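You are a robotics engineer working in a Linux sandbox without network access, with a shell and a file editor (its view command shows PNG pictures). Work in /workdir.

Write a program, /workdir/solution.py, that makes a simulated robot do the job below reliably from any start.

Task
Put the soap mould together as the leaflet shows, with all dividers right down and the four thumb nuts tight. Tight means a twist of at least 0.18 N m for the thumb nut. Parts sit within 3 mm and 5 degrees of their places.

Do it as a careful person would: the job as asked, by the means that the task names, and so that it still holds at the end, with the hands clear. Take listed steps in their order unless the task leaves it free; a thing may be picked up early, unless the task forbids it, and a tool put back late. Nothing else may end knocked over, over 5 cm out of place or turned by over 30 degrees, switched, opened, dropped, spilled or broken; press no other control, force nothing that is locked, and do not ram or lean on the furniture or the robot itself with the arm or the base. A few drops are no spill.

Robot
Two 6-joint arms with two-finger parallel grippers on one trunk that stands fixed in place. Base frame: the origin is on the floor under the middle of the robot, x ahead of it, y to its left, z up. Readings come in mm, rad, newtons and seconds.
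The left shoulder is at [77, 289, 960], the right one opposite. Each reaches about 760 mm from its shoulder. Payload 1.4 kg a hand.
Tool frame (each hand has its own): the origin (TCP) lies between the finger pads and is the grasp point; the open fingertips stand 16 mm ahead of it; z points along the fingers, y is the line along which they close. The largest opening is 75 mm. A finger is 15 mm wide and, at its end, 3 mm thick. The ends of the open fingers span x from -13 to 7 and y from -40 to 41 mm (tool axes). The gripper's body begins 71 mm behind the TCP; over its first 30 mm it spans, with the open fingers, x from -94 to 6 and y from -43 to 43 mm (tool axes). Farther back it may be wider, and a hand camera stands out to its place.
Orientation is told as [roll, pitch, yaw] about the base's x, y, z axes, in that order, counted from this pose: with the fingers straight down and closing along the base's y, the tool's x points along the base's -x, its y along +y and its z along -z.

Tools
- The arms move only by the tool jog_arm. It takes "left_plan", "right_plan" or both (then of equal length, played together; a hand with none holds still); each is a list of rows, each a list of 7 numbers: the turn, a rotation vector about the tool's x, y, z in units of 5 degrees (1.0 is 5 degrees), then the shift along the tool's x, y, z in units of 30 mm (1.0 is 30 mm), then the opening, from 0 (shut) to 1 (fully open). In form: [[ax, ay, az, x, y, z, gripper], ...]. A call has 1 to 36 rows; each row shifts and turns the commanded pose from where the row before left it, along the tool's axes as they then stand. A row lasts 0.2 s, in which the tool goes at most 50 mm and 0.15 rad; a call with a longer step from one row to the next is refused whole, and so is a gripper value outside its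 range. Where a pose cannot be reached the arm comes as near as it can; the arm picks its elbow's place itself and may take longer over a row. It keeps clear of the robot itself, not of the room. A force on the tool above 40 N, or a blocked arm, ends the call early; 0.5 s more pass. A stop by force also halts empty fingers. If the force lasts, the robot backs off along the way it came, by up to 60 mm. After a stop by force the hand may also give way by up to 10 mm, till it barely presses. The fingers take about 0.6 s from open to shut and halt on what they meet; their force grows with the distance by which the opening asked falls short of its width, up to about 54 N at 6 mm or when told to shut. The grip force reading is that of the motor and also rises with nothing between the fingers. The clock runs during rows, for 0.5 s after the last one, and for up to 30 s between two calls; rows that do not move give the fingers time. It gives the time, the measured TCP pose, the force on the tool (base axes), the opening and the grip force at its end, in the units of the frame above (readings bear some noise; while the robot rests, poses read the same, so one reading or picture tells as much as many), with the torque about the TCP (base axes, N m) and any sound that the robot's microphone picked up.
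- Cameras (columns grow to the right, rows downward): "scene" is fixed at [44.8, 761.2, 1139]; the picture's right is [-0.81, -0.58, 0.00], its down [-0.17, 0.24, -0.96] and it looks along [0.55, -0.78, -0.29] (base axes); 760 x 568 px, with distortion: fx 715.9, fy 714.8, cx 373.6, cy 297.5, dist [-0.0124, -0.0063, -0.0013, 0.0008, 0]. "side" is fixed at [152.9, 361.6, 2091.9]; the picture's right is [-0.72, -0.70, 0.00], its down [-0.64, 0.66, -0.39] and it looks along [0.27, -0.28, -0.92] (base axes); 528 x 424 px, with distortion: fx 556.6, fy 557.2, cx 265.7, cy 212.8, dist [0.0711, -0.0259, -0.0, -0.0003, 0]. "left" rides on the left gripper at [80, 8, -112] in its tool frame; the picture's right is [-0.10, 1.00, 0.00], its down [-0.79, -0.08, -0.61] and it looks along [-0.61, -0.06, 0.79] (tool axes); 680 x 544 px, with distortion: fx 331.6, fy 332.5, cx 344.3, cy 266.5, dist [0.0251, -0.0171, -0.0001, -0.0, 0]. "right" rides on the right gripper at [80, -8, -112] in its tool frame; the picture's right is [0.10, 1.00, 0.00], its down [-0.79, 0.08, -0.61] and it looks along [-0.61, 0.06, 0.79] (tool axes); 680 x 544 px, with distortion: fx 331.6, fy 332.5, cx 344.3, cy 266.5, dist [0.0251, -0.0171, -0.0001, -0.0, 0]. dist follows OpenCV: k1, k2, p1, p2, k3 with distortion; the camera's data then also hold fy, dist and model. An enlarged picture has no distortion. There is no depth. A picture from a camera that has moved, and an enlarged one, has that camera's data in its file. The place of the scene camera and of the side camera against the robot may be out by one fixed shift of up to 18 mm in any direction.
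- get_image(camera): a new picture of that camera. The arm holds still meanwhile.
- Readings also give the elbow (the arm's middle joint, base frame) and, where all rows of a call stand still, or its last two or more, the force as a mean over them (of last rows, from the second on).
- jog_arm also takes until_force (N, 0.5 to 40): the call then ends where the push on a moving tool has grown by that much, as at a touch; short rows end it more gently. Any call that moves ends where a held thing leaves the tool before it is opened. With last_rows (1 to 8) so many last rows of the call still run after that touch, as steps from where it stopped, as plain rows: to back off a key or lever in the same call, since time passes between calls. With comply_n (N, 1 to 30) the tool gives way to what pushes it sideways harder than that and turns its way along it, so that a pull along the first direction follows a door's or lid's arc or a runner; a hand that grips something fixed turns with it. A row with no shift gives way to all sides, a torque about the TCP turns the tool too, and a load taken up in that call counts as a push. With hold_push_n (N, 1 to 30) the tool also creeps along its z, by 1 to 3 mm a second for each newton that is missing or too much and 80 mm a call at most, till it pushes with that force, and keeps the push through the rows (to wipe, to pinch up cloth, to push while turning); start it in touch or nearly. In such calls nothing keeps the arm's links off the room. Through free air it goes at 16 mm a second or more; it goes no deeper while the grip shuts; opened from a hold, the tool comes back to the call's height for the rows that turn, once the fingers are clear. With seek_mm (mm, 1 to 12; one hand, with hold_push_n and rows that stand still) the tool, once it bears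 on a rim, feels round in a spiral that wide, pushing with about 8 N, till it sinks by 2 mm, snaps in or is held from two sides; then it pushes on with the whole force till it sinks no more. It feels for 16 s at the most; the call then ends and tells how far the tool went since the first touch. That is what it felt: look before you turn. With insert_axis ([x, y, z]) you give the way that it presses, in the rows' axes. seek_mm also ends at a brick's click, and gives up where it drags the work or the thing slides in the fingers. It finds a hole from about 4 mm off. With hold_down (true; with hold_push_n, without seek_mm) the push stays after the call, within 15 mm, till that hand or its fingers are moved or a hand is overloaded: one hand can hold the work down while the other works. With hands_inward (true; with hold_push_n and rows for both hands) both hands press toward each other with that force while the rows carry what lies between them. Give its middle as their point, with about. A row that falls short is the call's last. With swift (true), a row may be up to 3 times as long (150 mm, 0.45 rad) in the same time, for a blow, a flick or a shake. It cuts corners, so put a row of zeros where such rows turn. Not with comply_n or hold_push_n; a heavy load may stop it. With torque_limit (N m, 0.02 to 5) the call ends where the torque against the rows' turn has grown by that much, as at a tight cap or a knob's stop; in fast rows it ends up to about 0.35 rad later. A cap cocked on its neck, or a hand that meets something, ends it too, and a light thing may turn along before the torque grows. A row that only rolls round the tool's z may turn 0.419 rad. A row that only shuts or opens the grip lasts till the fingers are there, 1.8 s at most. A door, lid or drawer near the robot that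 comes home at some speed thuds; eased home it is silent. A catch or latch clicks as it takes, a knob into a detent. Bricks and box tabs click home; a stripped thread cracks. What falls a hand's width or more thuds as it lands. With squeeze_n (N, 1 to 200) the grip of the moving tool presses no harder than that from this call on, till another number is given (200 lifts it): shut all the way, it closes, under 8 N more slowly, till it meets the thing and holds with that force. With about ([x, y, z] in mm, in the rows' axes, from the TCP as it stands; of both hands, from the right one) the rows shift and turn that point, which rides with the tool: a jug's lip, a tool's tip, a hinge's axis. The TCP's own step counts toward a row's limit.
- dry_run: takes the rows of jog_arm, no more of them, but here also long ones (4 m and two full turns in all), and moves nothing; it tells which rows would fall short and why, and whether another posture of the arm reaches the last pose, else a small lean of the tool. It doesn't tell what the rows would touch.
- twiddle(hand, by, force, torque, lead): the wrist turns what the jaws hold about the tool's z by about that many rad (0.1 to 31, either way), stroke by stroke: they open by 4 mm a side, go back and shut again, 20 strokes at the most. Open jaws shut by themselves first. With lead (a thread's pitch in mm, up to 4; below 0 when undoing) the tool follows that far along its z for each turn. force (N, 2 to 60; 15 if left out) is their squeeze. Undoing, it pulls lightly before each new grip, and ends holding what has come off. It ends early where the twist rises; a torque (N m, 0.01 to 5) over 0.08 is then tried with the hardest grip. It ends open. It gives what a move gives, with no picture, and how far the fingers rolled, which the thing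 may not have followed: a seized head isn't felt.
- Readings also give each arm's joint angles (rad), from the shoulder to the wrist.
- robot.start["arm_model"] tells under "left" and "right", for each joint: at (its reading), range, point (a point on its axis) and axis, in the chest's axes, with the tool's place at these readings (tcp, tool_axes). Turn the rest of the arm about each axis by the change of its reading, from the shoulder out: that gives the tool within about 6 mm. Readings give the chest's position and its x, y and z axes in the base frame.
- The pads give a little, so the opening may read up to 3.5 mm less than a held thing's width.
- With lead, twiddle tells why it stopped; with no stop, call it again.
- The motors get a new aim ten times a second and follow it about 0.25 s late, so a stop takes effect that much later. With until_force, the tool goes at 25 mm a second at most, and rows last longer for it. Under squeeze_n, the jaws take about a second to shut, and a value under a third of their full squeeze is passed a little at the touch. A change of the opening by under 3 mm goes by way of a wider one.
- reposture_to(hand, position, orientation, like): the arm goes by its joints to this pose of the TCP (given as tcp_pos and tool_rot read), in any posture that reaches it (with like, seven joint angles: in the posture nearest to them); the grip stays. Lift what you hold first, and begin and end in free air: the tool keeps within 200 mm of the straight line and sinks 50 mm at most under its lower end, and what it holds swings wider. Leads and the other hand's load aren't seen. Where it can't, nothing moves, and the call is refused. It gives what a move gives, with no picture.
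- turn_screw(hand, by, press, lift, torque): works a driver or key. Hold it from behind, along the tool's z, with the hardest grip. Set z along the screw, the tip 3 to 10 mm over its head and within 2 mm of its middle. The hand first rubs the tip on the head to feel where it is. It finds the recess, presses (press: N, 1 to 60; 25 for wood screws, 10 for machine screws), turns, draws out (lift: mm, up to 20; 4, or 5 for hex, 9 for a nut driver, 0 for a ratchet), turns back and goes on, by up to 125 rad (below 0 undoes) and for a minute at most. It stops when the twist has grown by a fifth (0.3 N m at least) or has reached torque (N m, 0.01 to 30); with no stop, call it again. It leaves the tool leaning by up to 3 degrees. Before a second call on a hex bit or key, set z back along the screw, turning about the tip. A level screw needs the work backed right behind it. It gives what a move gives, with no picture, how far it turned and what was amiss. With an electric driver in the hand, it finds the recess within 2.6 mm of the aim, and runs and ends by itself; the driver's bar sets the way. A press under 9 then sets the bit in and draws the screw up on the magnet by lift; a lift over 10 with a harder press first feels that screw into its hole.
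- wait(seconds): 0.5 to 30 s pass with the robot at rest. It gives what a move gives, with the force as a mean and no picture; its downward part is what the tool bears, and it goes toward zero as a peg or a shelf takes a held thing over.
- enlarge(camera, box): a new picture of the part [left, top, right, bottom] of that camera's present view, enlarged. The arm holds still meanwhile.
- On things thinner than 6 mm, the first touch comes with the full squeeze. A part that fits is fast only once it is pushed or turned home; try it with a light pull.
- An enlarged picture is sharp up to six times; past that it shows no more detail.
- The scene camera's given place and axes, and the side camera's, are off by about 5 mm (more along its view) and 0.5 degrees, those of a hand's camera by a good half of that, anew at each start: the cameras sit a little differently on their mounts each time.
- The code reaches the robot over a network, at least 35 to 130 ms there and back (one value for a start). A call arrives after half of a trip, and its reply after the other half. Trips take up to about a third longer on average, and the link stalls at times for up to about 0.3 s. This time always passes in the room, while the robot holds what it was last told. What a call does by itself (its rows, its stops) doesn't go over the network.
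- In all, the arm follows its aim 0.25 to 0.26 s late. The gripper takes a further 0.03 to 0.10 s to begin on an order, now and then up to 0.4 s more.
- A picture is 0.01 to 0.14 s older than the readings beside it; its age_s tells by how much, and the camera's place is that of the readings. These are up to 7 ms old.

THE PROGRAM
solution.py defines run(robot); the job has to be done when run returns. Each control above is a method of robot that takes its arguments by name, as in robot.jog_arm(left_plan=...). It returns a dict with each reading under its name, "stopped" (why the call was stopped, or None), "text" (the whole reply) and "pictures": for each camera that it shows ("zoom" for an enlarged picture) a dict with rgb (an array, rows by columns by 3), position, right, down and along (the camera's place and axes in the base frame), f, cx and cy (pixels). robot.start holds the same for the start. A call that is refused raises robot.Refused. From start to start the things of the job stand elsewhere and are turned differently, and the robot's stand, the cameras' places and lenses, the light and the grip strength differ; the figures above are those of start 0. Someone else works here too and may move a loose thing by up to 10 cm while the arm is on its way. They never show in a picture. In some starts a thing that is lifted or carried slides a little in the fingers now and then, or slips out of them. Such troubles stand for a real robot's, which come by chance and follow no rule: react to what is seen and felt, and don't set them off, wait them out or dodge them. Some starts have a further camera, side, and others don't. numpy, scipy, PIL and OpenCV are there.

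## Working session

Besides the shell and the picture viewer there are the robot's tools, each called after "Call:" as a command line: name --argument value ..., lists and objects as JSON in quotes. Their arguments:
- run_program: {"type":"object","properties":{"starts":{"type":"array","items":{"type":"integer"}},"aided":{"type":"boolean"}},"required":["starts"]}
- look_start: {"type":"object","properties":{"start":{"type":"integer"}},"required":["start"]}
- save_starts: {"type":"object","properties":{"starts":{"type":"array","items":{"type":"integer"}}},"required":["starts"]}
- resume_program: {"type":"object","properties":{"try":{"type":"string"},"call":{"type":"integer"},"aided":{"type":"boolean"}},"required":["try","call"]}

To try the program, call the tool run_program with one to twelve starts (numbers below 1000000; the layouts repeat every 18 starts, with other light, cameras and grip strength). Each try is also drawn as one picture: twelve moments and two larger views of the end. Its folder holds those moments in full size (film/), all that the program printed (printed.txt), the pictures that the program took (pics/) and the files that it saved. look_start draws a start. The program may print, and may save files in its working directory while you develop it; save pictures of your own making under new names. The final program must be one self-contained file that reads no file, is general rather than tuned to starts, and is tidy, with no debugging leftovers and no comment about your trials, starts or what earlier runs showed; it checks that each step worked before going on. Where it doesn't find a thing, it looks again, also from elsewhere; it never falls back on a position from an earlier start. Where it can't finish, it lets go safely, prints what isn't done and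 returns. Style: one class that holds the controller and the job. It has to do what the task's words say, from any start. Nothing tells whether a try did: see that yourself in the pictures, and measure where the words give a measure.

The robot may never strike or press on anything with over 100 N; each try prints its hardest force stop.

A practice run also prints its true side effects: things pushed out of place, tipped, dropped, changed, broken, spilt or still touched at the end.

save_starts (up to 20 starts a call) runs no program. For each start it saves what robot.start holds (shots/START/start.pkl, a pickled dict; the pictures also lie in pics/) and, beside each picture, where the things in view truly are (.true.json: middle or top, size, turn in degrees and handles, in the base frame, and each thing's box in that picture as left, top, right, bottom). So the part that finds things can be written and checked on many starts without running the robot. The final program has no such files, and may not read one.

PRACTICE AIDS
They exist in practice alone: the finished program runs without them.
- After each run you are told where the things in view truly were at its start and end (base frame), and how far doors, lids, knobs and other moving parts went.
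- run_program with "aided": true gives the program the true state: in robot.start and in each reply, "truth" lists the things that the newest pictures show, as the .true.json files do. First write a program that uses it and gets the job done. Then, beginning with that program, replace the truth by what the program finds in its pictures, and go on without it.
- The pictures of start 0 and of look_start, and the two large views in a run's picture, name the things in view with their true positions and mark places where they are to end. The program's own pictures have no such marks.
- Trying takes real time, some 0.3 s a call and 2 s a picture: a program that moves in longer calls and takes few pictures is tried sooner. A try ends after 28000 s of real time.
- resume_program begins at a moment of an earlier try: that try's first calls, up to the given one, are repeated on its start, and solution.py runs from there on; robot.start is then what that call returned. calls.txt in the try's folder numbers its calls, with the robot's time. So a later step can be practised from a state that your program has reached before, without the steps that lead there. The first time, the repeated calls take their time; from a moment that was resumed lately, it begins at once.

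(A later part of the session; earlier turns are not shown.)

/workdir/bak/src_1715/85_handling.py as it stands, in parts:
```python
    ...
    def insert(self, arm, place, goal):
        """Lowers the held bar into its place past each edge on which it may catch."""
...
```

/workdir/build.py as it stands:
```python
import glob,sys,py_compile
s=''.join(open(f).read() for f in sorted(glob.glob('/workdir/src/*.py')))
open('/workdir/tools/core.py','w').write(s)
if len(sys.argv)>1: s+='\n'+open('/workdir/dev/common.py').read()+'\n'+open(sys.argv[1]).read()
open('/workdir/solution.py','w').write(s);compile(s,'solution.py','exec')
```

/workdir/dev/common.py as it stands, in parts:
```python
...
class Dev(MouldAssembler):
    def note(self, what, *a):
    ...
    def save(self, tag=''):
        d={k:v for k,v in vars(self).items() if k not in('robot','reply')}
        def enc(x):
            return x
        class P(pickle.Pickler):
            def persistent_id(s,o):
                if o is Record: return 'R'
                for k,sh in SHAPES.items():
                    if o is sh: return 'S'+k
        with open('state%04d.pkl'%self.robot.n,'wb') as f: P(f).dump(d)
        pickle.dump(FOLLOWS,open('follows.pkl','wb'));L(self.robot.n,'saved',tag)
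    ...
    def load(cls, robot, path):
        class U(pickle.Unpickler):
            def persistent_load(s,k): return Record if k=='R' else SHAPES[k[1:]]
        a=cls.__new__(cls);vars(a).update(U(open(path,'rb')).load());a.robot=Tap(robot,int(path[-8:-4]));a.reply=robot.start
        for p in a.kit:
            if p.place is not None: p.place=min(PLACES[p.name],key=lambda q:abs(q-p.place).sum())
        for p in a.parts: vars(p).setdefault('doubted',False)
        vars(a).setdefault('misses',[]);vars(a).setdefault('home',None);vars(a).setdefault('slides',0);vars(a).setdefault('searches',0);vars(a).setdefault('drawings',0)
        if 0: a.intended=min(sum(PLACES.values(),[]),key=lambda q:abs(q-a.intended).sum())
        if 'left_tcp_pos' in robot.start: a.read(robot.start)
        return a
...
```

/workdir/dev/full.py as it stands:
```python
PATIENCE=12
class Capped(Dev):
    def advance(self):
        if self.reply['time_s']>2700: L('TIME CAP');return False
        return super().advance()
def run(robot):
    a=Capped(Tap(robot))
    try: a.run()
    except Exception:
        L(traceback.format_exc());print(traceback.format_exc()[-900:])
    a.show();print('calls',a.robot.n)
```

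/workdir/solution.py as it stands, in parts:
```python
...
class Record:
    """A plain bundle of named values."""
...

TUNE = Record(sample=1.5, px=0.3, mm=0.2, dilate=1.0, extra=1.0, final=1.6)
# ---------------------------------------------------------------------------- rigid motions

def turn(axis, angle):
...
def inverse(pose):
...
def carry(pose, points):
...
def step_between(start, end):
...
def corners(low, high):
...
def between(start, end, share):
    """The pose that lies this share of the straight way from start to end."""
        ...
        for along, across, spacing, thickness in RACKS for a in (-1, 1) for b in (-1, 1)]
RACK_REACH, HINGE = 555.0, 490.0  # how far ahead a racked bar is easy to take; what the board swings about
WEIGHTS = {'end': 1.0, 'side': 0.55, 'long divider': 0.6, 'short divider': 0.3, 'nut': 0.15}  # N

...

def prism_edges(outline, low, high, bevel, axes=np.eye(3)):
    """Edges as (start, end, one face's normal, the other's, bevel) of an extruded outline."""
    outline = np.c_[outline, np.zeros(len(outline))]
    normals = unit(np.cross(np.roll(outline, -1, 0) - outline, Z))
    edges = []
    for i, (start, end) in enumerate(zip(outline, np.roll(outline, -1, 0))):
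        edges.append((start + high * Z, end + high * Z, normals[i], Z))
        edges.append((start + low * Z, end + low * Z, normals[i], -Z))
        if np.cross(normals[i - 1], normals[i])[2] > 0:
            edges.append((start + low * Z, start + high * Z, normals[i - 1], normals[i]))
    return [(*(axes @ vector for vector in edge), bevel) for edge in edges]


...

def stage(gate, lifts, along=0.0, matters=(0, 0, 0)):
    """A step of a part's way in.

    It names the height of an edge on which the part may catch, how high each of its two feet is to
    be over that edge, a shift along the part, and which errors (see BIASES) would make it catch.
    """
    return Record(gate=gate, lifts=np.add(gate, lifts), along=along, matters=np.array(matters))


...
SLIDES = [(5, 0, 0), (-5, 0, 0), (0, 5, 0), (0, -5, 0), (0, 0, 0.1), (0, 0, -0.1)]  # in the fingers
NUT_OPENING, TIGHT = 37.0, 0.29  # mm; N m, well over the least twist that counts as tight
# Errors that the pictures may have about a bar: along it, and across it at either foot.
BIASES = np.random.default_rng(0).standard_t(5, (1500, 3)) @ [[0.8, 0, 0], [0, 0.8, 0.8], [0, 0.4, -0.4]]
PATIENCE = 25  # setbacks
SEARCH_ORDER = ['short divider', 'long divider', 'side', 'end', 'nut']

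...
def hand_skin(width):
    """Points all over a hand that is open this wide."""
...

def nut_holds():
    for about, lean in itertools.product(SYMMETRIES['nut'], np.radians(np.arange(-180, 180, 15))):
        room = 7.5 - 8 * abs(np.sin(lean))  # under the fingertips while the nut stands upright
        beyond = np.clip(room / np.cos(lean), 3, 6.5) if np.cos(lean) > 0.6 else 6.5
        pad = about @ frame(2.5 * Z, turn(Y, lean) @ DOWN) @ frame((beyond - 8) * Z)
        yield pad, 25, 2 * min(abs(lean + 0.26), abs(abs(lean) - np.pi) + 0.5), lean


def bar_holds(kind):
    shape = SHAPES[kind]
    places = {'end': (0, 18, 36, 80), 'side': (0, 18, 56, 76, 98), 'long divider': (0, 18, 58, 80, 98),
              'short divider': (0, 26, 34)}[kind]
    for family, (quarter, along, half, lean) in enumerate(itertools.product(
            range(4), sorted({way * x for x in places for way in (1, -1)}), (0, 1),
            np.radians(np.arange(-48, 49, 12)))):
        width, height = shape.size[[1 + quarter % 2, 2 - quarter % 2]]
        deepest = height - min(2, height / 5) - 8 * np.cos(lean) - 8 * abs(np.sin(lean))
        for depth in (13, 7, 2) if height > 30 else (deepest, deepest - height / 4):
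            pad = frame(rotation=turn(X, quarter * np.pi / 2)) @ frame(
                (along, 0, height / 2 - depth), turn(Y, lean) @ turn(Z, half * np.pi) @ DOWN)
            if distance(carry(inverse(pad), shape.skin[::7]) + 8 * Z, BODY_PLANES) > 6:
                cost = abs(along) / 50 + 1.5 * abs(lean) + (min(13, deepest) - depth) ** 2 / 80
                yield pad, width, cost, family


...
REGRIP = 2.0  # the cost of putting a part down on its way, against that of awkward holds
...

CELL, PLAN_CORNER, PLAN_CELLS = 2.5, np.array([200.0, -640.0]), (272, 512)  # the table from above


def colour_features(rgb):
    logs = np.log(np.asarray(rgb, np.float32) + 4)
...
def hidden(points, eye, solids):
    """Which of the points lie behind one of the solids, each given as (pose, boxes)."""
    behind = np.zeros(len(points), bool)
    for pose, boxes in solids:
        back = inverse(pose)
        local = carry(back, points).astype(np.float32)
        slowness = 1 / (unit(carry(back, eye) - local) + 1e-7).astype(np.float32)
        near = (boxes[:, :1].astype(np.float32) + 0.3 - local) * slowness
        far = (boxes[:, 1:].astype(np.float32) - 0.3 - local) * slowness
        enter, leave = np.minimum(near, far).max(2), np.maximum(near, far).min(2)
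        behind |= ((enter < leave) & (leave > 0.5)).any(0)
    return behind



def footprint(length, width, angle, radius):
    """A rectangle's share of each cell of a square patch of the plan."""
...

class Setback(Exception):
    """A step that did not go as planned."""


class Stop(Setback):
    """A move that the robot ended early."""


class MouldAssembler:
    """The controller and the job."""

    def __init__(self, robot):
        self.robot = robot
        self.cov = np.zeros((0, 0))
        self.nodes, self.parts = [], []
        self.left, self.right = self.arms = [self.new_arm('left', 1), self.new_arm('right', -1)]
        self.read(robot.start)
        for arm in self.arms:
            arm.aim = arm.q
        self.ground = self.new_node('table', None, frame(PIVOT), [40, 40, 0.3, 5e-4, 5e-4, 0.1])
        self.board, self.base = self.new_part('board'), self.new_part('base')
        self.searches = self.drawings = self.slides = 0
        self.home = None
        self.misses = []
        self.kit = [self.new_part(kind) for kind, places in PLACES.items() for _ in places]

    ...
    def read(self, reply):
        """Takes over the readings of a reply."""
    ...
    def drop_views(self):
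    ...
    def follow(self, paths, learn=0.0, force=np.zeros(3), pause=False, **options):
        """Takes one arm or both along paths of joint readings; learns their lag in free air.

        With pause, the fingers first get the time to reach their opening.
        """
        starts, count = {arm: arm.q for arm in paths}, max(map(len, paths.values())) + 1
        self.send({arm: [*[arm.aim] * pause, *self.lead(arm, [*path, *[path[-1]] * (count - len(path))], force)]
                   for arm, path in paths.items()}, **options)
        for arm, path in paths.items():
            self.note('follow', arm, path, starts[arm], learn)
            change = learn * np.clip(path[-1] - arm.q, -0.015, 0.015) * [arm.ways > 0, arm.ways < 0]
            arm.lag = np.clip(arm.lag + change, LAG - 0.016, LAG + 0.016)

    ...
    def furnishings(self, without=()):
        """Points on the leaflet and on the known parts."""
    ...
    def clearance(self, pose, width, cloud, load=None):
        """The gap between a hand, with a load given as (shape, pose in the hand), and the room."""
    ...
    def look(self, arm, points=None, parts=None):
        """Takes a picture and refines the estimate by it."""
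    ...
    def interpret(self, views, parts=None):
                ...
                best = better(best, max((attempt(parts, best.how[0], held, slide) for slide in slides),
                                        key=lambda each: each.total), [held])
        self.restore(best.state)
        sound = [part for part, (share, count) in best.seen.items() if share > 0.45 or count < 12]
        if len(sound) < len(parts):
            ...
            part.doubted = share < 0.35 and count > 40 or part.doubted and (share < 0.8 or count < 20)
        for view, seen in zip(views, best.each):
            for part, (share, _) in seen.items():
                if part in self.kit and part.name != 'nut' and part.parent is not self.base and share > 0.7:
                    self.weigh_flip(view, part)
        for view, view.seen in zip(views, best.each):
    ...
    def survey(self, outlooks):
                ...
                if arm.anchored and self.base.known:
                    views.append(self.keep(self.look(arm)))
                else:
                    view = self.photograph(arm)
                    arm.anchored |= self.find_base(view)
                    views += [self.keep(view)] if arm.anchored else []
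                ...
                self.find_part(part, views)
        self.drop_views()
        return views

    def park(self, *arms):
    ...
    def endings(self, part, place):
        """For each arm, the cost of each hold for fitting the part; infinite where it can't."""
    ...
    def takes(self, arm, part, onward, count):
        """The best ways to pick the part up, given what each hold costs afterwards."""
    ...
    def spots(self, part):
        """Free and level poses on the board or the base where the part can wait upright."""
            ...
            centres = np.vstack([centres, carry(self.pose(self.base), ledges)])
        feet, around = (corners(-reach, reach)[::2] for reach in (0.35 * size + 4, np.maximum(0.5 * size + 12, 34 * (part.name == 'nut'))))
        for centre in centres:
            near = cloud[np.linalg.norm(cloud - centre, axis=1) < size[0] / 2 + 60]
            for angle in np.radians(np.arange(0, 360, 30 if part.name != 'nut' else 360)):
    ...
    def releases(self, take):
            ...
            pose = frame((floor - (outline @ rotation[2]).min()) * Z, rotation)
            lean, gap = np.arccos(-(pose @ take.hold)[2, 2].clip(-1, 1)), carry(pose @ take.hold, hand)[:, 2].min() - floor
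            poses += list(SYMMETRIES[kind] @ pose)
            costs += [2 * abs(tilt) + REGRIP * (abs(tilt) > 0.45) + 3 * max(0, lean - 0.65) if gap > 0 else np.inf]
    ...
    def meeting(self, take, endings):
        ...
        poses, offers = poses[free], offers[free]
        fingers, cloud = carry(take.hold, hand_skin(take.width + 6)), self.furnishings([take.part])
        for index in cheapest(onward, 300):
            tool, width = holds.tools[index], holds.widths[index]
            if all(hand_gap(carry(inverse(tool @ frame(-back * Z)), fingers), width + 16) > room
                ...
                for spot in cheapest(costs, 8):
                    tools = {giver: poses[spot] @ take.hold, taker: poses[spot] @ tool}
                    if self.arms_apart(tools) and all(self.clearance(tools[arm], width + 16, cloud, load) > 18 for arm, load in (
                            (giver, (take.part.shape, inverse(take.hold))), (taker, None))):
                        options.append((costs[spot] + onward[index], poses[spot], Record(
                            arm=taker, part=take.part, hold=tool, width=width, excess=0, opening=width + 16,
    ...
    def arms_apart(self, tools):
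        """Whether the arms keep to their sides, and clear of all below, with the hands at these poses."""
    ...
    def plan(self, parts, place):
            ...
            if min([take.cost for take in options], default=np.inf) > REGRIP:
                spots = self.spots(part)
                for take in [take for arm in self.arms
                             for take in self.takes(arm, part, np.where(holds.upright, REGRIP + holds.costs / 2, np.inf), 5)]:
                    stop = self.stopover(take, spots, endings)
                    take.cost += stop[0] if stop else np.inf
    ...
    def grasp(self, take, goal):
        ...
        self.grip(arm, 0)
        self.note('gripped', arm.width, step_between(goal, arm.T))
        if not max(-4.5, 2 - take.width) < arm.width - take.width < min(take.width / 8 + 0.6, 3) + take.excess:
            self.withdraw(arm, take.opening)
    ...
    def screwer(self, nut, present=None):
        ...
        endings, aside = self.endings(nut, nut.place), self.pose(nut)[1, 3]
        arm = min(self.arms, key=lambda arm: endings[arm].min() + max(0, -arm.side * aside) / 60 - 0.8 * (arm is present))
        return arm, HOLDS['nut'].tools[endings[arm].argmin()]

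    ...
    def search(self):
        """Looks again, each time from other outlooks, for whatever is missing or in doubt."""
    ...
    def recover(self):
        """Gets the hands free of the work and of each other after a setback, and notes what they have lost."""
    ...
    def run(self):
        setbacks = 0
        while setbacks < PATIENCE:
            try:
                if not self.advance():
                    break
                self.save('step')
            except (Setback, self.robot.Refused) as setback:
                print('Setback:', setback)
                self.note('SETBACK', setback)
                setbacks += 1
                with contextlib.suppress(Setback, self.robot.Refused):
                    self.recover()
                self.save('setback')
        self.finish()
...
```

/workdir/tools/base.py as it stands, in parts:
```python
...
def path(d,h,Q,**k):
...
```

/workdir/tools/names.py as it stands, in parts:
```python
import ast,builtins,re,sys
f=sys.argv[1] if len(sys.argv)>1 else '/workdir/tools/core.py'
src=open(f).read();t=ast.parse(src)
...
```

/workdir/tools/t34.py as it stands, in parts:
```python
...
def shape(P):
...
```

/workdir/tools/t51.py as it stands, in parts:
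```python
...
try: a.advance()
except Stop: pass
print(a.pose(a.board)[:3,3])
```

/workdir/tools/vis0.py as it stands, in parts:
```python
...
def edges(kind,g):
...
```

```bash
cd /workdir && cat src/30_vision.py src/40_finding.py; sed -n '/def best_shift/,/def survey/p' src/60_survey.py
```

```text
    # ------------------------------------------------------------------------ seeing

    def photograph(self, arm, points=None):
        """A picture by the hand's camera, enlarged to the given points."""
        camera = arm.camera
        middle, half = camera.frame / 2, camera.frame / 2
        if points is not None:
            spots = pixels(camera, carry(inverse(self.pose(camera)), points))
            low, high = np.clip([spots.min(0) - 22, spots.max(0) + 22], 0, camera.frame)
            half = half * np.clip(((high - low) / camera.frame).max(), 0.25, 1)
            middle = np.clip((low + high) / 2, half, camera.frame - half)
        box = [int(round(edge)) for edge in (*(middle - half), *(middle + half))]
        for _ in range(3):
            picture = self.robot.enlarge(camera=arm.name, box=box)['pictures']['zoom']
            if np.linalg.norm(picture['position'] - carry(arm.reading, camera.mount)) < 1.7:
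                break
            self.read(self.robot.wait(seconds=1.5))  # the arm hasn't come to rest yet
        return self.new_view(arm, picture)

    def new_view(self, arm, picture):
        rgb = np.ascontiguousarray(picture['rgb'], np.uint8)
        view = Record(node=arm.camera, arm=arm, focal=picture['f'], tint=arm.tint, rgb=rgb,
                      centre=np.array([picture['cx'], picture['cy']]), chances=None, specks=None,
                      smooth=cv2.GaussianBlur(rgb.astype(np.float32), (0, 0), 0.8))
        view.blocked = np.zeros(rgb.shape[:2], np.uint8)
        for each in self.arms:
            pieces = [carry(each.T, piece) for piece in self.hand_pieces(each.width, each is not arm)]
            if each is not arm:
                ball = corners((-38, -38, -38), (38, 38, 38))
                pieces += [np.vstack([ball + a, ball + b])
                           for a, b in zip(each.links[1:4], each.links[2:5])]
            self.paint(view.blocked, view, pieces)
        rim = 2 * int(view.focal / 90) + 1
        view.blocked = cv2.dilate(view.blocked, np.ones((rim, rim), np.uint8))
        return view

    @staticmethod
    def hand_pieces(width, whole=True):
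        fingers = [(piece + width / 2 * Y) * [1, way, 1] for piece in FINGER for way in (1, -1)]
        return fingers + [PALM] + [MOTOR, CAMERA] * whole

    def paint(self, mask, view, pieces):
        """Marks where convex pieces lie in a view."""
        to_camera = inverse(self.pose(view.node))
        for piece in pieces:
            points = carry(to_camera, piece)
            if points[:, 2].min() > 10:
                cv2.fillConvexPoly(mask, cv2.convexHull(pixels(view, points).astype(np.int32)), 1)

    def in_sight(self, view, points, solids):
        """The indices of the points that the view shows, and all points' pixels."""
        camera = self.pose(view.node)
        local = carry(inverse(camera), points)
        spots = pixels(view, local)
        limit = np.array(view.blocked.shape[::-1]) - 5
        shown = np.flatnonzero((local[:, 2] > 20) & np.all((spots > 4) & (spots < limit), 1))
        shown = shown[view.blocked[spots[shown, 1].astype(int), spots[shown, 0].astype(int)] == 0]
        if len(shown):
            shown = shown[~hidden(points[shown], camera[:3, 3], solids)]
        return shown, spots

    def solids(self, *more):
        parts = [part for part in self.parts if part.known or part in more]
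        return [(self.pose(part), part.shape.boxes) for part in parts]

    def edges_in(self, view, part, solids):
        """The part's edge samples that the view should show."""
        shape, pose, camera = part.shape, self.pose(part), self.pose(view.node)
        points, outward, outline, crease = contour(shape, carry(inverse(pose), camera[:3, 3]))
        index = np.flatnonzero(outline | crease)
        index = index[self.in_sight(view, carry(pose, points[index]), solids)[0]]
        if len(index) < 4:
            return None
        to_camera = inverse(camera) @ pose
        spots, ahead, outside, further = (pixels(view, carry(to_camera, points[index] + 0.1 * offset))
                                          for offset in (0, shape.along[index], outward[index], X))
        tangents = unit(ahead - spots)
        normals = tangents[:, ::-1] * [1, -1]
        crosswise = abs(((ahead - spots)[:, ::-1] * [1, -1] * unit(further - spots)).sum(1)) / 0.1  # px a mm
        normals *= np.where(((outside - spots) * normals).sum(1) < 0, -1, 1)[:, None]
        bold = (outline | shape.mark)[index]
        underside = np.minimum(shape.first @ pose[2, :3], shape.second @ pose[2, :3])[index] < -0.7
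        return Record(view=view, part=part, index=index, points=points[index], spots=spots, tangents=tangents,
                      normals=normals, colours=shape.colours[index], bold=bold,
                      trust=np.where(bold & ~underside, 1, 0.3),
                      detail=shape.detail[index] * np.clip(2.5 * crosswise - 0.5, 0, 1))

    def misfit(self, edges, lines):
        """How far (px) the samples lie from the given lines, and its slope against a twist."""
        camera = self.pose(edges.view.node)
        world = carry(self.pose(edges.part), edges.points)
        local = carry(inverse(camera), world)
        slope = np.c_[edges.normals, -(edges.normals * local[:, :2]).sum(1) / local[:, 2]]
        slope = slope * (edges.view.focal / local[:, 2:]) @ camera[:3, :3].T
        miss = lines - (pixels(edges.view, local) * edges.normals).sum(1)
        return miss, np.c_[slope, np.cross(world - PIVOT, slope)]

    def doubt(self, edges):
        """How far (px) the filter expects the samples to be off."""
        rows = self.misfit(edges, 0)[1] @ (self.twist(edges.part) - self.twist(edges.view.node))
        return np.sqrt(np.percentile((rows @ self.cov * rows).sum(1), 75))

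    @staticmethod
    def trace(edges, width):
        """Looks across each sample for the picture's likeliest edge within about width px."""
        span = int(2.3 * width) + 4
        across = np.arange(-span, span + 1)[None, :, None] * edges.normals[:, None]
        profile = sum(sample(edges.view.smooth, (edges.spots + way * edges.tangents)[:, None] + across)
                      for way in (-1.5, 0, 1.5)) / 3
        slope = (profile[:, 2:] - profile[:, :-2]) / 2
        steepness = np.sqrt(slope.mean(2) ** 2 + 6 * slope.var(2))
        strength = steepness[:, 1:-1] * 130 / (profile[:, 2:-2].mean(2) + 40)
        alike = likeness(colour_features(profile) - edges.view.tint, edges.colours[:, None], 2)
        inside, outside = alike[:, :-4], alike[:, 4:]
        before, here, after = steepness[:, :-2], steepness[:, 1:-1], steepness[:, 2:]
        offsets = np.arange(-span + 2, span - 1)
        merit = np.sqrt(np.minimum(strength, 25)) * np.exp(-0.5 * (offsets / width) ** 2)
        merit *= (0.1 + inside * (1 - 0.7 * outside * edges.bold[:, None]))
        merit *= (here >= before) & (here > after) & (strength > 1.3)
        best = np.arange(len(merit)), merit.argmax(1)
        curve = np.minimum(before[best] - 2 * here[best] + after[best], -1e-6)
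        edges.offsets = offsets[best[1]] + np.clip(0.5 * (before[best] - after[best]) / curve, -1, 1)
        edges.lines = (edges.spots * edges.normals).sum(1) + edges.offsets
        edges.strength = np.minimum(1, strength[best] / 7) * (merit[best] > 0)
        edges.alike = inside[best]
        edges.weights = edges.strength * edges.trust * np.minimum(1, 0.25 + 2 * edges.alike)
        edges.width = width

    def evidence(self, edges):
        """The normal equations of the samples for a twist, each edge being off a little as a whole."""
        miss, slope = self.misfit(edges, edges.lines)
        scale, rows = 0.55 * edges.width, np.c_[slope, miss]
        weights = edges.weights / (1 + (miss / scale) ** 2) ** 2 / (TUNE.sample * scale) ** 2
        segments = edges.part.shape.segments[edges.index]
        blur = np.hypot(TUNE.px, TUNE.mm * np.linalg.norm(slope[:, :3], axis=1))
        shared = blur[:, None] * np.c_[segments[:, None] == np.unique(segments), TUNE.dilate * edges.bold]
        mixed = shared.T * weights @ rows
        return rows.T * weights @ rows - mixed.T @ np.linalg.solve(
            shared.T * weights @ shared + np.eye(len(mixed)), mixed)

    def fit(self, views, parts, narrowing=0.6):
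        """Refines the whole estimate by the parts' edges in the views; returns those edges."""
        start, total = self.snapshot(), np.zeros(len(self.cov))
        pairs = [(view, part, None) for view in views for part in parts]
        while True:
            solids, found = self.solids(*parts), []
            for view, part, width in pairs:
                edges = self.edges_in(view, part, solids)
                if edges is not None:
                    width = width or np.clip(2 * self.doubt(edges) + TUNE.extra * view.focal / 300, 2.5, 24)
                    self.trace(edges, width)
                    edges.chain = self.twist(part) - self.twist(view.node)
                    found.append(edges)
            for _ in range(2):
                information, pull = np.zeros_like(self.cov), np.zeros(len(total))
                for edges in found:
                    evidence = self.evidence(edges)
                    information += edges.chain.T @ evidence[:6, :6] @ edges.chain
                    pull += edges.chain.T @ evidence[:6, 6]
                spread = np.linalg.solve(np.eye(len(total)) + self.cov @ information, self.cov)
                total = spread @ (pull + information @ total)
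                self.restore(start, total)
            if all(edges.width <= TUNE.final for edges in found):
                break
            pairs = [(edges.view, edges.part, max(TUNE.final, narrowing * edges.width)) for edges in found]
        self.cov = (spread + spread.T) / 2
        return found

    def marks(self, edges):
        """How well the picture confirms each sample, from 0 to 1."""
        miss = self.misfit(edges, edges.lines)[0] / (0.8 + edges.view.focal / 700)
        return (np.exp(-0.5 * miss ** 2) * np.minimum(1, 2.5 * edges.strength)
                * np.minimum(1, 0.3 + 4 * edges.alike))

    def agreement(self, found, part):
        """The share of the part's edges that the pictures confirm, and their number of samples."""
        found = [edges for edges in found if edges.part is part]
        count = sum(edges.trust.sum() for edges in found)
        return float(sum(edges.trust @ self.marks(edges) for edges in found) / max(count, 1)), int(count)

    def weigh_flip(self, view, part):
        """Turns a part over if the pictures so far speak for its other side."""
        pose = part.T
        for part.T, sign in ((pose @ part.shape.flip, -1), (pose, 1)):
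            edges = self.edges_in(view, part, self.solids())
            if edges is not None:
                self.trace(edges, 1.5)
                part.evidence += sign * (edges.trust * edges.detail) @ (self.marks(edges) - 0.45)
        if part.evidence < 0:
            self.attach(part, part.parent, part.shape.flip)
            self.note('flipped', part, part.evidence)
        part.evidence = min(abs(part.evidence), 6)

    def note_tint(self, view):
        """Takes the board's colour in the view as the reference for all other colours."""
        if self.board.known:
            grid = carry(self.pose(self.board), np.mgrid[-420:421:12, -130:131:12, 0:1].reshape(3, -1).T)
        else:
            grid = np.mgrid[-80:61:8, -300:301:8, 0:1].reshape(3, -1).T - PLATE * Z
            grid = grid + self.pose(self.base)[:3, 3]
        shown, spots = self.in_sight(view, grid, self.solids())
        if len(shown) > 40:
            features = colour_features(sample(view.smooth, spots[None, shown]))[0]
            features = features[np.all(abs(features - view.tint) < (0.7, 0.15, 0.15), 1)]
            if len(features) > 0.4 * len(shown):
                view.tint = view.arm.tint = np.median(features, 0)
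                view.chances = None

    def keep(self, view):
        """Gives a view its own place in the filter, so that it can be searched later."""
        view.node = self.new_node('view', view.node, frame(), np.zeros(6))
        self.attach(view.node, self.ground)
        return view

    def drop_views(self):
        kept = [node for node in self.nodes if node.name != 'view']
        self.nodes, self.cov = kept, self.cov[:kept[-1].at.stop, :kept[-1].at.stop]

    # ------------------------------------------------------------------------ finding

    def floor(self, points, below=None):
        """The height of the table, the board or the base under each point."""
        points = np.atleast_2d(points)
        heights = np.full(len(points), TABLE)
        for part in (self.board, self.base):
            if part is below:
                break
            if part.known:
                pose = self.pose(part)
                local = (points[:, :2] - pose[:2, 3]) @ pose[:2, :2]
                heights[np.all(abs(local) < part.shape.size[:2] / 2, 1)] = pose[2, 3]
        return heights

    @staticmethod
    def chance(view, colour):
        """Each pixel's chance of showing a class of colour."""
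        if view.chances is None:
            features = colour_features(view.smooth) - view.tint.astype(np.float32)
            alike = np.stack([likeness(features, k) ** 1.5 for k in range(CLASSES.index('brass'))])
            view.chances = (255 * alike / (alike.sum(0) + 0.01)).astype(np.uint8)
        return view.chances[CLASSES.index(colour)] / np.float32(255)

    def plan_of(self, views, images, height):
        """The mean of the views' images on a level plane, seen from above, without known parts."""
        total, seen = np.zeros((2, *PLAN_CELLS), np.float32)
        for view, image in zip(views, images):
            blocked = view.blocked.copy()
            self.paint(blocked, view, [carry(self.pose(part), part.shape.corners)
                                       for part in self.kit
                                       if part.known and (self.base.known or part.parent is not self.base)])
            to_camera = inverse(self.pose(view.node))
            plane = np.c_[CELL * to_camera[:3, 1], CELL * to_camera[:3, 0],
                          carry(to_camera, [*PLAN_CORNER, height])]
            lens = np.array([[view.focal, 0, view.centre[0]], [0, view.focal, view.centre[1]], Z])
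            free = (blocked == 0).astype(np.float32)
            warped = cv2.warpPerspective(np.dstack([image * free, free]), lens @ plane, PLAN_CELLS[::-1],
                                         flags=cv2.INTER_LINEAR | cv2.WARP_INVERSE_MAP)
            x, y = np.ogrid[:PLAN_CELLS[0], :PLAN_CELLS[1]]
            depth = plane[2, 0] * y + plane[2, 1] * x + plane[2, 2]
            weight = (depth > 30) * np.minimum(1, (300 / np.maximum(depth, 1)) ** 2)
            total += warped[..., 0] * weight
            seen += warped[..., 1] * weight
        return total / (seen + 0.05)

    def guess_base(self, view):
        """Where a view most likely shows a pale sheet in a frame of pine."""
        features = colour_features(view.smooth) - view.tint.astype(np.float32)
        warmth = np.clip((features[..., 1] - features[..., 2] - 0.25) / 0.2, 0, 1)
        pine, pale = (self.plan_of([view], [tone * np.clip((features[..., 0] - least) / 0.4, 0, 1)],
                                   BOARD + PLATE) for tone, least in ((warmth, -0.6), (1 - warmth, 0)))

        def rate(angle):
            sheet, plate, around = (footprint(*size, angle, 76)
                                    for size in ((218, 107), (280, 200), (320, 240)))
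            border = correlate(pine - pale, plate - sheet) - correlate(pine, around - plate)
            return np.minimum(border, 1.5 * correlate(pale - pine, sheet))

        _, x, y, angle = peaks(rate, np.radians(np.arange(0, 180, 5)), 1, (1, 1))[0]
        angle = heading(self.pose(self.base)) + wrapped(angle - heading(self.pose(self.base)), np.pi)
        return frame((x, y, BOARD + PLATE), turn(Z, angle))

    def find_base(self, view):
        """Anchors a view on the base, however far the wrist is off; tells whether that worked."""
        base, arm, before, tint, trials = self.base, view.arm, self.snapshot(), view.tint, []
        mould = [base] + [part for part in self.kit if part.parent is base]
        for tilt in itertools.product((0,) if arm.anchored else (0, -0.06, 0.06), repeat=2):
            guess = np.zeros(len(self.cov))
            guess[arm.at][3:5] = tilt
            self.restore(before, guess)
            view.tint, known = tint, base.known
            pose = self.guess_base(view)
            if not known:
                self.put(base, self.ground, pose, [2, 2, 0.3, 0.001, 0.001, 0.02])
            self.impose(base, view.node, inverse(self.pose(view.node)) @ pose, [7, 7, 30, 0.2, 0.2, 0.05])
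            base.known = True
            self.note_tint(view)
            share, count = self.agreement(self.fit([view], mould, 0.8), base)
            trials.append((share * min(1, count / (150 if len(mould) == 1 else 60)), self.snapshot(), view.tint))
            base.known = known
            if trials[-1][0] > 0.85:
                break
        share, after, found_tint = max(trials, key=lambda trial: trial[0])
        found = share > 0.72
        self.restore(after if found else before)
        view.tint = arm.tint = found_tint if found else tint
        base.known |= found
        return found

    def find_board(self, views):
        """Finds the board by its rim; that also tells the arms' errors far from the base."""
        grey, pale = (self.plan_of(views, [self.chance(view, name) for view in views],
                                   BOARD) for name in ('board', 'table'))

        def rate(angle):
            inner, board, around = (footprint(860 + rim, 280 + rim, angle, 196) for rim in (-50, 0, 50))
            return correlate(grey - pale, board - inner) + correlate(pale - grey, around - board)

        _, x, y, angle = peaks(rate, np.radians(np.arange(-98, -81, 1.0)), 1, (1, 1))[0]
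        before = self.snapshot()
        self.put(self.board, self.ground, frame((x, y, BOARD), turn(Z, angle)),
                 [6, 4, 0.3, 0.001, 0.001, 0.01])
        found = self.fit(views, [self.board, self.base])
        self.board.known = self.agreement(found, self.board)[0] > 0.5
        if not self.board.known:
            self.restore(before)

    def unexplained(self, view, colour):
        """Each pixel's chance of showing something of this colour other than the base."""
        if colour == 'black':  # shade is as dark as a nut, so go by the contrast with what is around
            if view.specks is None:
                features = colour_features(view.smooth) - view.tint.astype(np.float32)
                size = int(view.focal / 6)
                depth = cv2.morphologyEx(features[..., 0].copy(), cv2.MORPH_BLACKHAT, np.ones((size, size)))
                warmth = features[..., 1] - features[..., 2]
                knob, hub = (0.55 - warmth) / 0.15, cv2.dilate((warmth - 1.1) / 0.2, np.ones((5, 5)))
                view.specks = np.clip((depth - 0.3) / 0.3, 0, 1) * np.clip(np.maximum(knob, hub), 0, 1)
            return view.specks
        covered = np.zeros_like(view.blocked)
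        if colour in ('pine', 'white'):
            self.paint(covered, view, [carry(self.pose(self.base), self.base.shape.corners)])
        return self.chance(view, colour) * (1 - np.float32(0.6) * covered)

    def guesses(self, kind, views):
        """Likely places of parts of a kind, best first, each with the poses that it may stand for."""
        shape, found = SHAPES[kind], []
        images = [self.unexplained(view, shape.colour) for view in views]
        cells = PLAN_CORNER + CELL * np.moveaxis(np.indices(PLAN_CELLS), 0, -1)
        right, back = np.moveaxis((cells - self.room()[:2, 3]) @ self.room()[:2, :2], -1, 0)
        on_table = (right < WALL - 15) & (-160 < back) & (back < np.where(abs(right) < 225, 160, 290))
        on_table |= self.floor(cells.reshape(-1, 2)).reshape(PLAN_CELLS) > TABLE
        if kind == 'nut' and any(part.done for part in self.kit):  # the mould is dark inside
            base = self.pose(self.base)
            on_table &= np.any(abs((cells - base[:2, 3]) @ base[:2, :2]) > (132, 70), -1)
        for lying in (0, 1) if kind != 'nut' else (0,):
            length, width, height = shape.size[[0, 1 + lying, 2 - lying]]
            low, high = (self.plan_of(views, images, BOARD - 3 + share * height)
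                         for share in (0.4, 0.85))
            solid = np.sqrt(low * high)

            def rate(angle):
                body, near, around = (footprint(length + rim, width + more * rim, angle, int(length / 2 / CELL) + 22)
                                      for rim, more in ((-2, 0.5), (6, 3), (24, 1.5)))
                return on_table * (correlate(solid, body) - correlate(solid, np.maximum(around - near, 0)))

            angles = np.radians(np.arange(0, 180, 2.5 if kind != 'nut' else 180))
            for score, x, y, angle in peaks(rate, angles, 4, (length, width + 24)):
                found.append((score - 0.1 * lying, resting(kind, x, y, self.floor([x, y])[0], angle, lying)))
        return sorted(found, key=lambda guess: -guess[0])

    def merit(self, found, part):
        """How well the pictures bear a part out, by its edges and by its colour within and around."""
        inside, outside = [], []
        for edges in found:
            if edges.part is part:
                image = self.unexplained(edges.view, part.shape.colour)
                own = edges.bold & (edges.colours == CLASSES.index(part.shape.colour))
                mask = np.zeros_like(edges.view.blocked)
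                self.paint(mask, edges.view, [carry(self.pose(part), part.shape.corners)])
                spots = edges.spots[own] + 4 * edges.normals[own]
                if own.any():
                    beyond = sample(mask, spots[None])[0] == 0
                    outside += list(sample(image, spots[None])[0][beyond])
                    inside += list(sample(image, (edges.spots - 2.5 * edges.normals)[None, own])[0])
        share, count = self.agreement(found, part)
        return (share + np.mean(inside) - np.mean(outside or [0])) / 2 if count > 15 and inside else 0

    def in_rack(self, part):
        """The pose on the board that a rack allows a bar which stands in it, or None."""
        pose, (length, width, height) = self.relative(part, self.board), part.shape.size
        for along, across, spacing, thickness in RACKS if self.board.known else []:
            off = abs(pose[:3, 3] - (along, across, height / 2))
            if round(width) == thickness and np.all(off < (spacing + length / 2, 7, 12)) and np.all(
                    abs(np.diag(pose)) > (0.99, 0.9, 0.9, 0)):
                return frame((pose[0, 3], across, height / 2), np.diag(np.sign(np.diag(pose)[:3])))
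        return None

    def settle(self, part):
        """Tells the filter what a rack does to a bar."""
        if part.parent is self.ground and (pose := self.in_rack(part)) is not None:
            self.impose(part, self.board, pose, [99, 0.7, 0.5, 0.025, 0.004, 0.005])

    def restart(self, part, pose):
        """Lets a part's estimate begin anew from a rough pose."""
        spread = [3, 3, 3, 0.15, 0.15, 0.001] if part.name == 'nut' else [5, 3, 3, 0.12, 0.03, 0.025]
        self.put(part, self.ground, pose, spread)
        self.settle(part)

    def trial(self, part, views, pose):
        """Fits the part from this pose without keeping anything; gives the merit and the pose."""
        before, parent = self.snapshot(), part.parent
        self.restart(part, pose)
        solids = self.solids(part)
        shown = [(self.edges_in(view, part, solids), view) for view in views]
        shown = [(len(edges.spots) * np.ptp(edges.spots, axis=0).max(), view)
                 for edges, view in shown if edges is not None]
        found = self.fit([view for _, view in sorted(shown, key=lambda pair: -pair[0])[:3]], [part])
        merit, fitted, part.parent = self.merit(found, part), part.T, parent
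        self.restore(before)
        return Record(merit=merit, pose=self.pose(self.ground) @ fitted)

    def free_racks(self, shape):
        """The poses of a bar of this shape, either way up, in the racks that suit it and seem empty."""
        length, width, height = shape.size
        taken = [pose[1::-1, 3] for part in self.kit if part.known and (pose := self.in_rack(part)) is not None]
        for along, across, spacing, thickness in RACKS:
            if round(width) == thickness and 2 < length / spacing < 3 and not any(
                    y == across and x * along > 0 for y, x in taken):
                pose = self.pose(self.board) @ frame((along, across, height / 2))
                yield from (pose, pose @ shape.flip)

    def find_part(self, part, views):
        """Searches the views for a part whose place isn't known."""
        trials = [self.trial(part, views, pose) for pose in self.free_racks(part.shape)]
        self.note('racks', part, np.array([trial.merit for trial in trials]))
        for index, (score, poses) in enumerate(self.guesses(part.name, views)[:4]):
            if score > 0.12 and all(trial.merit < (0.72 if index else 0.85) for trial in trials):
                trials += [self.trial(part, views, pose) for pose in poses[:2]]
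                if score > 0.4 and all(trial.merit < 0.8 for trial in trials):
                    trials += [self.trial(part, views, pose) for pose in poses[2:]]
                self.note('trials', part, score, poses[0][:2, 3], np.array([trial.merit for trial in trials[-len(poses):]]))
        best = max(trials, key=lambda trial: trial.merit, default=None)
        if best and best.merit > (0.58 if part.name == 'nut' else 0.48):
            self.restart(part, best.pose)
            part.known, part.evidence = True, 0
            part.doubted = part.name == 'nut' and best.merit < 0.7
            self.note('found', part, round(best.merit, 2))
            for view in views:
                share = self.agreement(self.fit([view], [part]), part)[0]
                if min(share, best.merit) > 0.65 and part.name != 'nut':
                    self.weigh_flip(view, part)
    def best_shift(self, part, views):
        """How far a bar has to be shifted along its length for its ends and grooves to fit the views."""
        pose, scores = part.T, {0: 0}
        for shift in np.arange(-110, 111, 1.25) if part.name != 'nut' else []:
            part.T = pose @ frame(shift * X)
            found = [edges for view in views if (edges := self.edges_in(view, part, self.solids()))]
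            for edges in found:
                self.trace(edges, 2.5)
            scores[shift] = sum(edges.trust @ (self.marks(edges) - 0.45) for edges in found)
        part.T = pose
        return max(scores, key=scores.get)

    def shake(self, node):
        """Allows for a larger error than usual."""
        if node in self.arms:
            self.loosen(node, np.r_[np.zeros(18), 3 * WOBBLE, np.zeros(3)])
        else:
            self.loosen(node, [4, 4, 3, 0.04, 0.04, 0.03] if node in self.kit else [4, 4, 0, 0, 0, 0.015])
        if node in self.kit:
            self.settle(node)

    def survey(self, outlooks):
```

```bash
cd /workdir && awk 'length>120 && !/self\.note\(/ {print FILENAME": "FNR": "length}' src/*.py; awk 'length>110 && !/self\.note\(/' src/*.py | wc -l; grep -n "self\.note(\|self\.save(\|self\.show(" -B1 src/*.py | grep -v "self\.note(\|self\.save(\|self\.show(\|^--" | grep ":$" | cut -c1-140; cat tools/ed.py; which pyflakes pycodestyle flake8 black 2>/dev/null; python3 -c "import pyflakes" 2>&1 | tail -1
```

```text
src/80_planning.py: 66: 139
src/80_planning.py: 88: 123
src/80_planning.py: 132: 129
src/80_planning.py: 160: 126
src/87_nuts.py: 129: 122
36
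src/50_motion.py-89-        for arm, path in paths.items():
src/60_survey.py-55-        for view, view.seen in zip(views, best.each):
src/87_nuts.py-44-        if np.linalg.norm((arm.T @ inverse(hold) - seat)[:3, 3]) > 5:
src/87_nuts.py-75-            except Stop as stop:
def sub(f,a,b,c=1):
    import glob
    f=glob.glob('/workdir/src/'+f+'*')[0];s=open(f).read();assert s.count(a)>=1,(f,a[:60]);open(f,'w').write(s.replace(a,b) if c==0 else s.replace(a,b,c))
def between(f,a,b,new):
    import glob
    f=glob.glob('/workdir/src/'+f+'*')[0];s=open(f).read();i=s.index(a);j=s.index(b,i) if b else len(s);open(f,'w').write(s[:i]+new+s[j:])
ModuleNotFoundError: No module named 'pyflakes'
```

```bash
cd /workdir && cat > /tmp/e.py <<'EOF'
import sys
sys.path.insert(0,'/workdir/tools'); from ed import *
sub('10','''TUNE = Record(sample=1.5, px=0.3, mm=0.2, dilate=1.0, extra=1.0, final=1.6)
# ---------------------------------------------------------------------------- rigid motions
''','''class Setback(Exception):
    """A step that did not go as planned."""


class Stop(Setback):
    """A move that the robot ended early."""


# ---------------------------------------------------------------------------- rigid motions
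''')
between('20','class Setback','class MouldAssembler','')
sub('10','''CELL, PLAN_CORNER, PLAN_CELLS = 2.5, np.array([200.0, -640.0]), (272, 512)  # the table from above
''','''CELL, PLAN_CORNER, PLAN_CELLS = 2.5, np.array([200.0, -640.0]), (272, 512)  # the table from above
EDGE_BLUR, MODEL_BLUR = 0.3, 0.2  # how far an edge may be off as a whole: in px and in mm
FINEST = 1.6  # px; the width to which the search for edges narrows
''')
sub('30','(TUNE.sample * scale)','(1.5 * scale)')
sub('30','np.hypot(TUNE.px, TUNE.mm *','np.hypot(EDGE_BLUR, MODEL_BLUR *')
sub('30','TUNE.dilate * edges.bold','edges.bold')
sub('30','TUNE.extra * view.focal','view.focal')
sub('30','TUNE.final','FINEST',0)
sub('30','''        for part.T, sign in ((pose @ part.shape.flip, -1), (pose, 1)):
''','''        for side, sign in ((pose @ part.shape.flip, -1), (pose, 1)):
            part.T = side
''')
sub('10','''    return behind



def''','''    return behind


def''')
sub('10','''def stage(gate''','''# ---------------------------------------------------------------------------- ways to fit and to hold

def stage(gate''')
sub('10','''def prism_edges(outline, low, high, bevel, axes=np.eye(3)):''','''def prism_edges(outline, low, high, bevel, axes=np.eye(3)):''')
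sub('10','''RACK_REACH, HINGE = 555.0, 490.0  # how far ahead a racked bar is easy to take; what the board swings about
''','''RACK_REACH = 555.0  # how far ahead of the robot a racked bar is still easy to take
HINGE = 490.0  # how far to the right of its middle the board turns when its left end is drawn
''')
sub('10','''NUT_OPENING, TIGHT = 37.0, 0.29  # mm; N m, well over the least twist that counts as tight
''','''NUT_OPENING = 37.0
TIGHT = 0.29  # N m, well over the least twist that counts as tight
''')
sub('10','''PATIENCE = 25  # setbacks
''','''PATIENCE = 25  # how many setbacks it takes to give up
''')
sub('10','''def nut_holds():
''','''def nut_holds():
    """Holds as (the pads' pose, the width between them, a cost, a family of like holds)."""
''')
sub('10','''def bar_holds(kind):
''','''def bar_holds(kind):
    """Holds as (the pads' pose, the width between them, a cost, a family of like holds)."""
''')
sub('60','''        for view, seen in zip(views, best.each):
            for part''','''        for view, seen in zip(views, best.each):
            view.seen = seen
            self.note('look', view.arm, view, best.how)
            for part''')
sub('60','''        for view, view.seen in zip(views, best.each):
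            self.note('look', view.arm, view, best.how)
''','')
sub('60','''        self.drop_views()
        return views
''','''        self.drop_views()
''')
sub('50','''        starts, count = {arm: arm.q for arm in paths}, max(map(len, paths.values())) + 1
''','''        count = max(map(len, paths.values())) + 1
''')
sub('50',"self.note('follow', arm, path, starts[arm], learn)","self.note('follow', arm, path, arm.q, learn)")
sub('87','''            except Stop as stop:
                self.note('stopped', stop, arm.width''','''            except Stop:
                self.note('stopped', arm.width''')
sub('87','''        arm = min(self.arms, key=lambda arm: endings[arm].min() + max(0, -arm.side * aside) / 60 - 0.8 * (arm is present))
''','''        costs = {arm: endings[arm].min() + max(0, -arm.side * aside) / 60 - 0.8 * (arm is present)
                 for arm in self.arms}
        arm = min(costs, key=costs.get)
''')
sub('80','''        feet, around = (corners(-reach, reach)[::2] for reach in (0.35 * size + 4, np.maximum(0.5 * size + 12, 34 * (part.name == 'nut'))))
''','''        feet, around = (corners(-reach, reach)[::2]
                        for reach in (0.35 * size + 4, np.maximum(0.5 * size + 12, 34 * (part.name == 'nut'))))
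''')
sub('80','''            lean, gap = np.arccos(-(pose @ take.hold)[2, 2].clip(-1, 1)), carry(pose @ take.hold, hand)[:, 2].min() - floor
''','''            lean = np.arccos(-(pose @ take.hold)[2, 2].clip(-1, 1))
            gap = carry(pose @ take.hold, hand)[:, 2].min() - floor
''')
sub('80','''                    tools = {giver: poses[spot] @ take.hold, taker: poses[spot] @ tool}
                    if self.arms_apart(tools) and all(self.clearance(tools[arm], width + 16, cloud, load) > 18 for arm, load in (
                            (giver, (take.part.shape, inverse(take.hold))), (taker, None))):
''','''                    tools = {giver: poses[spot] @ take.hold, taker: poses[spot] @ tool}
                    if self.arms_apart(tools) and all(
                            self.clearance(tools[arm], width + 16, cloud, loads.get(arm)) > 18 for arm in tools):
''')
sub('80','''        fingers, cloud = carry(take.hold, hand_skin(take.width + 6)), self.furnishings([take.part])
''','''        fingers, cloud = carry(take.hold, hand_skin(take.width + 6)), self.furnishings([take.part])
        loads = {giver: (take.part.shape, inverse(take.hold))}
''')
sub('80','''                spots = self.spots(part)
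                for take in [take for arm in self.arms
                             for take in self.takes(arm, part, np.where(holds.upright, REGRIP + holds.costs / 2, np.inf), 5)]:
''','''                spots, onward = self.spots(part), np.where(holds.upright, REGRIP + holds.costs / 2, np.inf)
                for take in [take for arm in self.arms for take in self.takes(arm, part, onward, 5)]:
''')
sub('70','''            self.look(arm)


    def board_astray''','''            self.look(arm)

    def board_astray''')
sub('90','''        setbacks = 0
        while setbacks < PATIENCE:
            try:
                if not self.advance():
                    break
                self.save('step')
            except (Setback, self.robot.Refused) as setback:
                print('Setback:', setback)
                self.note('SETBACK', setback)
                setbacks += 1
                with contextlib.suppress(Setback, self.robot.Refused):
                    self.recover()
''','''        """Goes on step by step, and after each setback from what is then seen, till all is done."""
        setbacks = 0
        while setbacks < PATIENCE:
            try:
                if not self.advance():
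                    break
                self.save('step')
            except self.troubles as setback:
                print('Setback:', setback)
                self.note('SETBACK', setback, *[traceback.format_exc()] * (not isinstance(setback, Setback)))
                setbacks += 1
                with contextlib.suppress(*self.troubles):
                    self.recover()
''')
sub('90','contextlib.suppress(Setback, self.robot.Refused)','contextlib.suppress(*self.troubles)',0)
sub('20','''        self.robot = robot
''','''        self.robot = robot
        self.troubles = Setback, robot.Refused, ValueError, IndexError  # the last two: a fit or a plan that fails
''')
sub('85','''        self.note('gripped', arm.width, step_between(goal, arm.T))
''','''        self.note('gripped', arm.width, step_between(goal, arm.T))
''')
EOF
python3 /tmp/e.py && sed -i "s/d={k:v for k,v in vars(self).items() if k not in('robot','reply')}/d={k:v for k,v in vars(self).items() if k not in('robot','reply','troubles')}/; s/a.reply=robot.start$/a.reply=robot.start;a.troubles=(Setback,robot.Refused)/" dev/common.py && grep -n "troubles" dev/common.py | cut -c1-120 && cat > final.py <<'EOF'
# builds the tidy solution.py: the sources without their development hooks
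import glob,re,ast
s=''.join(open(f).read() for f in sorted(glob.glob('/workdir/src/*.py')))
lines=[l for l in s.split('\n') if not re.match(r'\s*self\.(note|save|show)\(',l)]
s='\n'.join(lines).rstrip('\n')+'\n'
s=re.sub(r'\n{4,}','\n\n\n',s)
s=re.sub(r'([^\n])\n(    # -{20,} )',r'\1\n\n\2',s)
s=re.sub(r'\n\n\n(    [#d@])',r'\n\n\1',s)
ast.parse(s)
assert not re.search(r'self\.(note|save|show)\(|TUNE|traceback|open\(',s)
open('/workdir/solution.py','w').write(s)
print(len(s.split('\n')),'lines, longest',max(map(len,s.split('\n'))))
EOF
python3 final.py && cp solution.py bak/final_a.py && python3 build.py dev/full.py && python3 tools/names.py; grep -n "#" bak/final_a.py | cut -c1-150 | head -70
```

```text
39:        d={k:v for k,v in vars(self).items() if k not in('robot','reply','troubles')}
53:        a=cls.__new__(cls);vars(a).update(U(open(path,'rb')).load());a.robot=Tap(robot,int(path[-8:-4]));a.reply=robo
2437 lines, longest 120
undefined {'traceback'}
self.? {'note', 'show', 'save'} unused methods set()
unused top set()
attr? {'default_rng', 'stop', 'show', 'standard_t', 'equations', 'format_exc', 'start', 'Refused', 'reposture_to', 'note', 'wait', 'enlarge', 'query', 'jog_arm'}
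18:PIVOT = np.array([450.0, 0.0, 780.0])  # small motions are written as twists about this point
36:# ---------------------------------------------------------------------------- rigid motions
91:# ---------------------------------------------------------------------------- the arms
93:DOWN = np.diag([-1.0, 1.0, -1.0])  # the tool's axes at roll = pitch = yaw = 0
96:JOINTS = [0, 1, 3, 4, 5, 6]  # the readings that belong to moving joints
100:STIFFNESS = np.array([80, 80, 80, 10, 10, 10]) * 1000.0  # N mm per rad
101:LAG = np.array([[5.5, 22, 12, 13, 13, 12], [-5.5, -31, -18, -11, -13, -12]]) / 1000  # forth, back
103:STEP = np.array([0.9, 0.6, 0.6, 1.0, 1.5, 2.0]) / 1000  # smaller moves aren't worth making
104:LEVERS = np.array([420, 420, 330, 260, 240, 240])  # about how far each joint moves hand and load
106:LONGEST_ROW = np.array([46, 0.144])  # shift and turn
108:# How the joints may leave the straight way after its start and before its end: raised, or at random.
179:# Convex pieces in the tool's axes; a finger's y counts outward from its pad.
208:# ---------------------------------------------------------------------------- the kit
210:TABLE, BOARD, PLATE = 740.0, 746.0, 15.5  # heights of table and board, thickness of the base
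212:STUD_TOP, WALL_TOP, DIVIDER_TOP = 49.5, 40.0, 56.0  # above the base
213:# On the board: each rack's middle, how far its pegs stand from that, and the bar's thickness.
218:RACK_REACH = 555.0  # how far ahead of the robot a racked bar is still easy to take
219:HINGE = 490.0  # how far to the right of its middle the board turns when its left end is drawn
220:WEIGHTS = {'end': 1.0, 'side': 0.55, 'long divider': 0.6, 'short divider': 0.3, 'nut': 0.15}  # N
222:# In the board's axes (x to the right, y away from the robot): the leaflet's easel, the wall
223:# and its window's sill.
227:# Mean and spread of (log brightness, log red/green, log blue/green) against the board's colour.
350:    for name, shape in shapes.items():  # the edges by which a part differs from itself turned over
358:# The leaflet's order, with each part's places on the base.
368:# ---------------------------------------------------------------------------- ways to fit and to hold
379:# Long bars go in one foot first; between grooves, that foot then makes room for the other.
389:SLIDES = [(5, 0, 0), (-5, 0, 0), (0, 5, 0), (0, -5, 0), (0, 0, 0.1), (0, 0, -0.1)]  # in the fingers
391:TIGHT = 0.29  # N m, well over the least twist that counts as tight
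392:# Errors that the pictures may have about a bar: along it, and across it at either foot.
394:PATIENCE = 25  # how many setbacks it takes to give up
401:# Joint readings, alike for both arms, from which the hands look over the table.
409:    range(-80, 81, 20), range(-80, 81, 20), range(-100, 101, 25))])  # where a hand offers a part
432:        room = 7.5 - 8 * abs(np.sin(lean))  # under the fingertips while the nut stands upright
476:REGRIP = 2.0  # the cost of putting a part down on its way, against that of awkward holds
496:# ---------------------------------------------------------------------------- pictures
498:CELL, PLAN_CORNER, PLAN_CELLS = 2.5, np.array([200.0, -640.0]), (272, 512)  # the table from above
499:EDGE_BLUR, MODEL_BLUR = 0.3, 0.2  # how far an edge may be off as a whole: in px and in mm
500:FINEST = 1.6  # px; the width to which the search for edges narrows
587:        self.troubles = Setback, robot.Refused, ValueError, IndexError  # the last two: a fit or a plan that fails
601:    # ------------------------------------------------------------------------ the estimate
736:    # ------------------------------------------------------------------------ seeing
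752:            self.read(self.robot.wait(seconds=1.5))  # the arm hasn't come to rest yet
814:        crosswise = abs(((ahead - spots)[:, ::-1] * [1, -1] * unit(further - spots)).sum(1)) / 0.1  # px a mm
954:    # ------------------------------------------------------------------------ finding
1064:        if colour == 'black':  # shade is as dark as a nut, so go by the contrast with what is around
1086:        if kind == 'nut' and any(part.done for part in self.kit):  # the mould is dark inside
1184:    # ------------------------------------------------------------------------ moving
1305:    # ------------------------------------------------------------------------ keeping clear
1391:    # ------------------------------------------------------------------------ looking
1494:    # ------------------------------------------------------------------------ drawing the base and the board near
1607:            for _ in range(int(abs(by) / 12) + 8):  # the soft wrist has to be led by the force that it takes
1633:    # ------------------------------------------------------------------------ planning
1673:        if self.in_rack(part) is not None:  # a bar that is held askew jams between the pegs
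1733:        brink = (height > PLATE) | (back < -75)  # from where a tipping nut may fall
1806:    # ------------------------------------------------------------------------ picking up and putting down
1909:        if not self.grasp(take, shifted(goal, -1.5 * (take.width > 45) * Z)):  # a flat divider is thin
1962:    # ------------------------------------------------------------------------ fitting a part
2137:    # ------------------------------------------------------------------------ the nuts
2155:        costs += 20 * np.maximum(0, tools[:, 2, 2] + 0.82)  # a hand that leans far needs wide swings
2245:            torque += 0.04 * resists  # it may have been the friction of a joint that turns back
2275:    # ------------------------------------------------------------------------ the job
```

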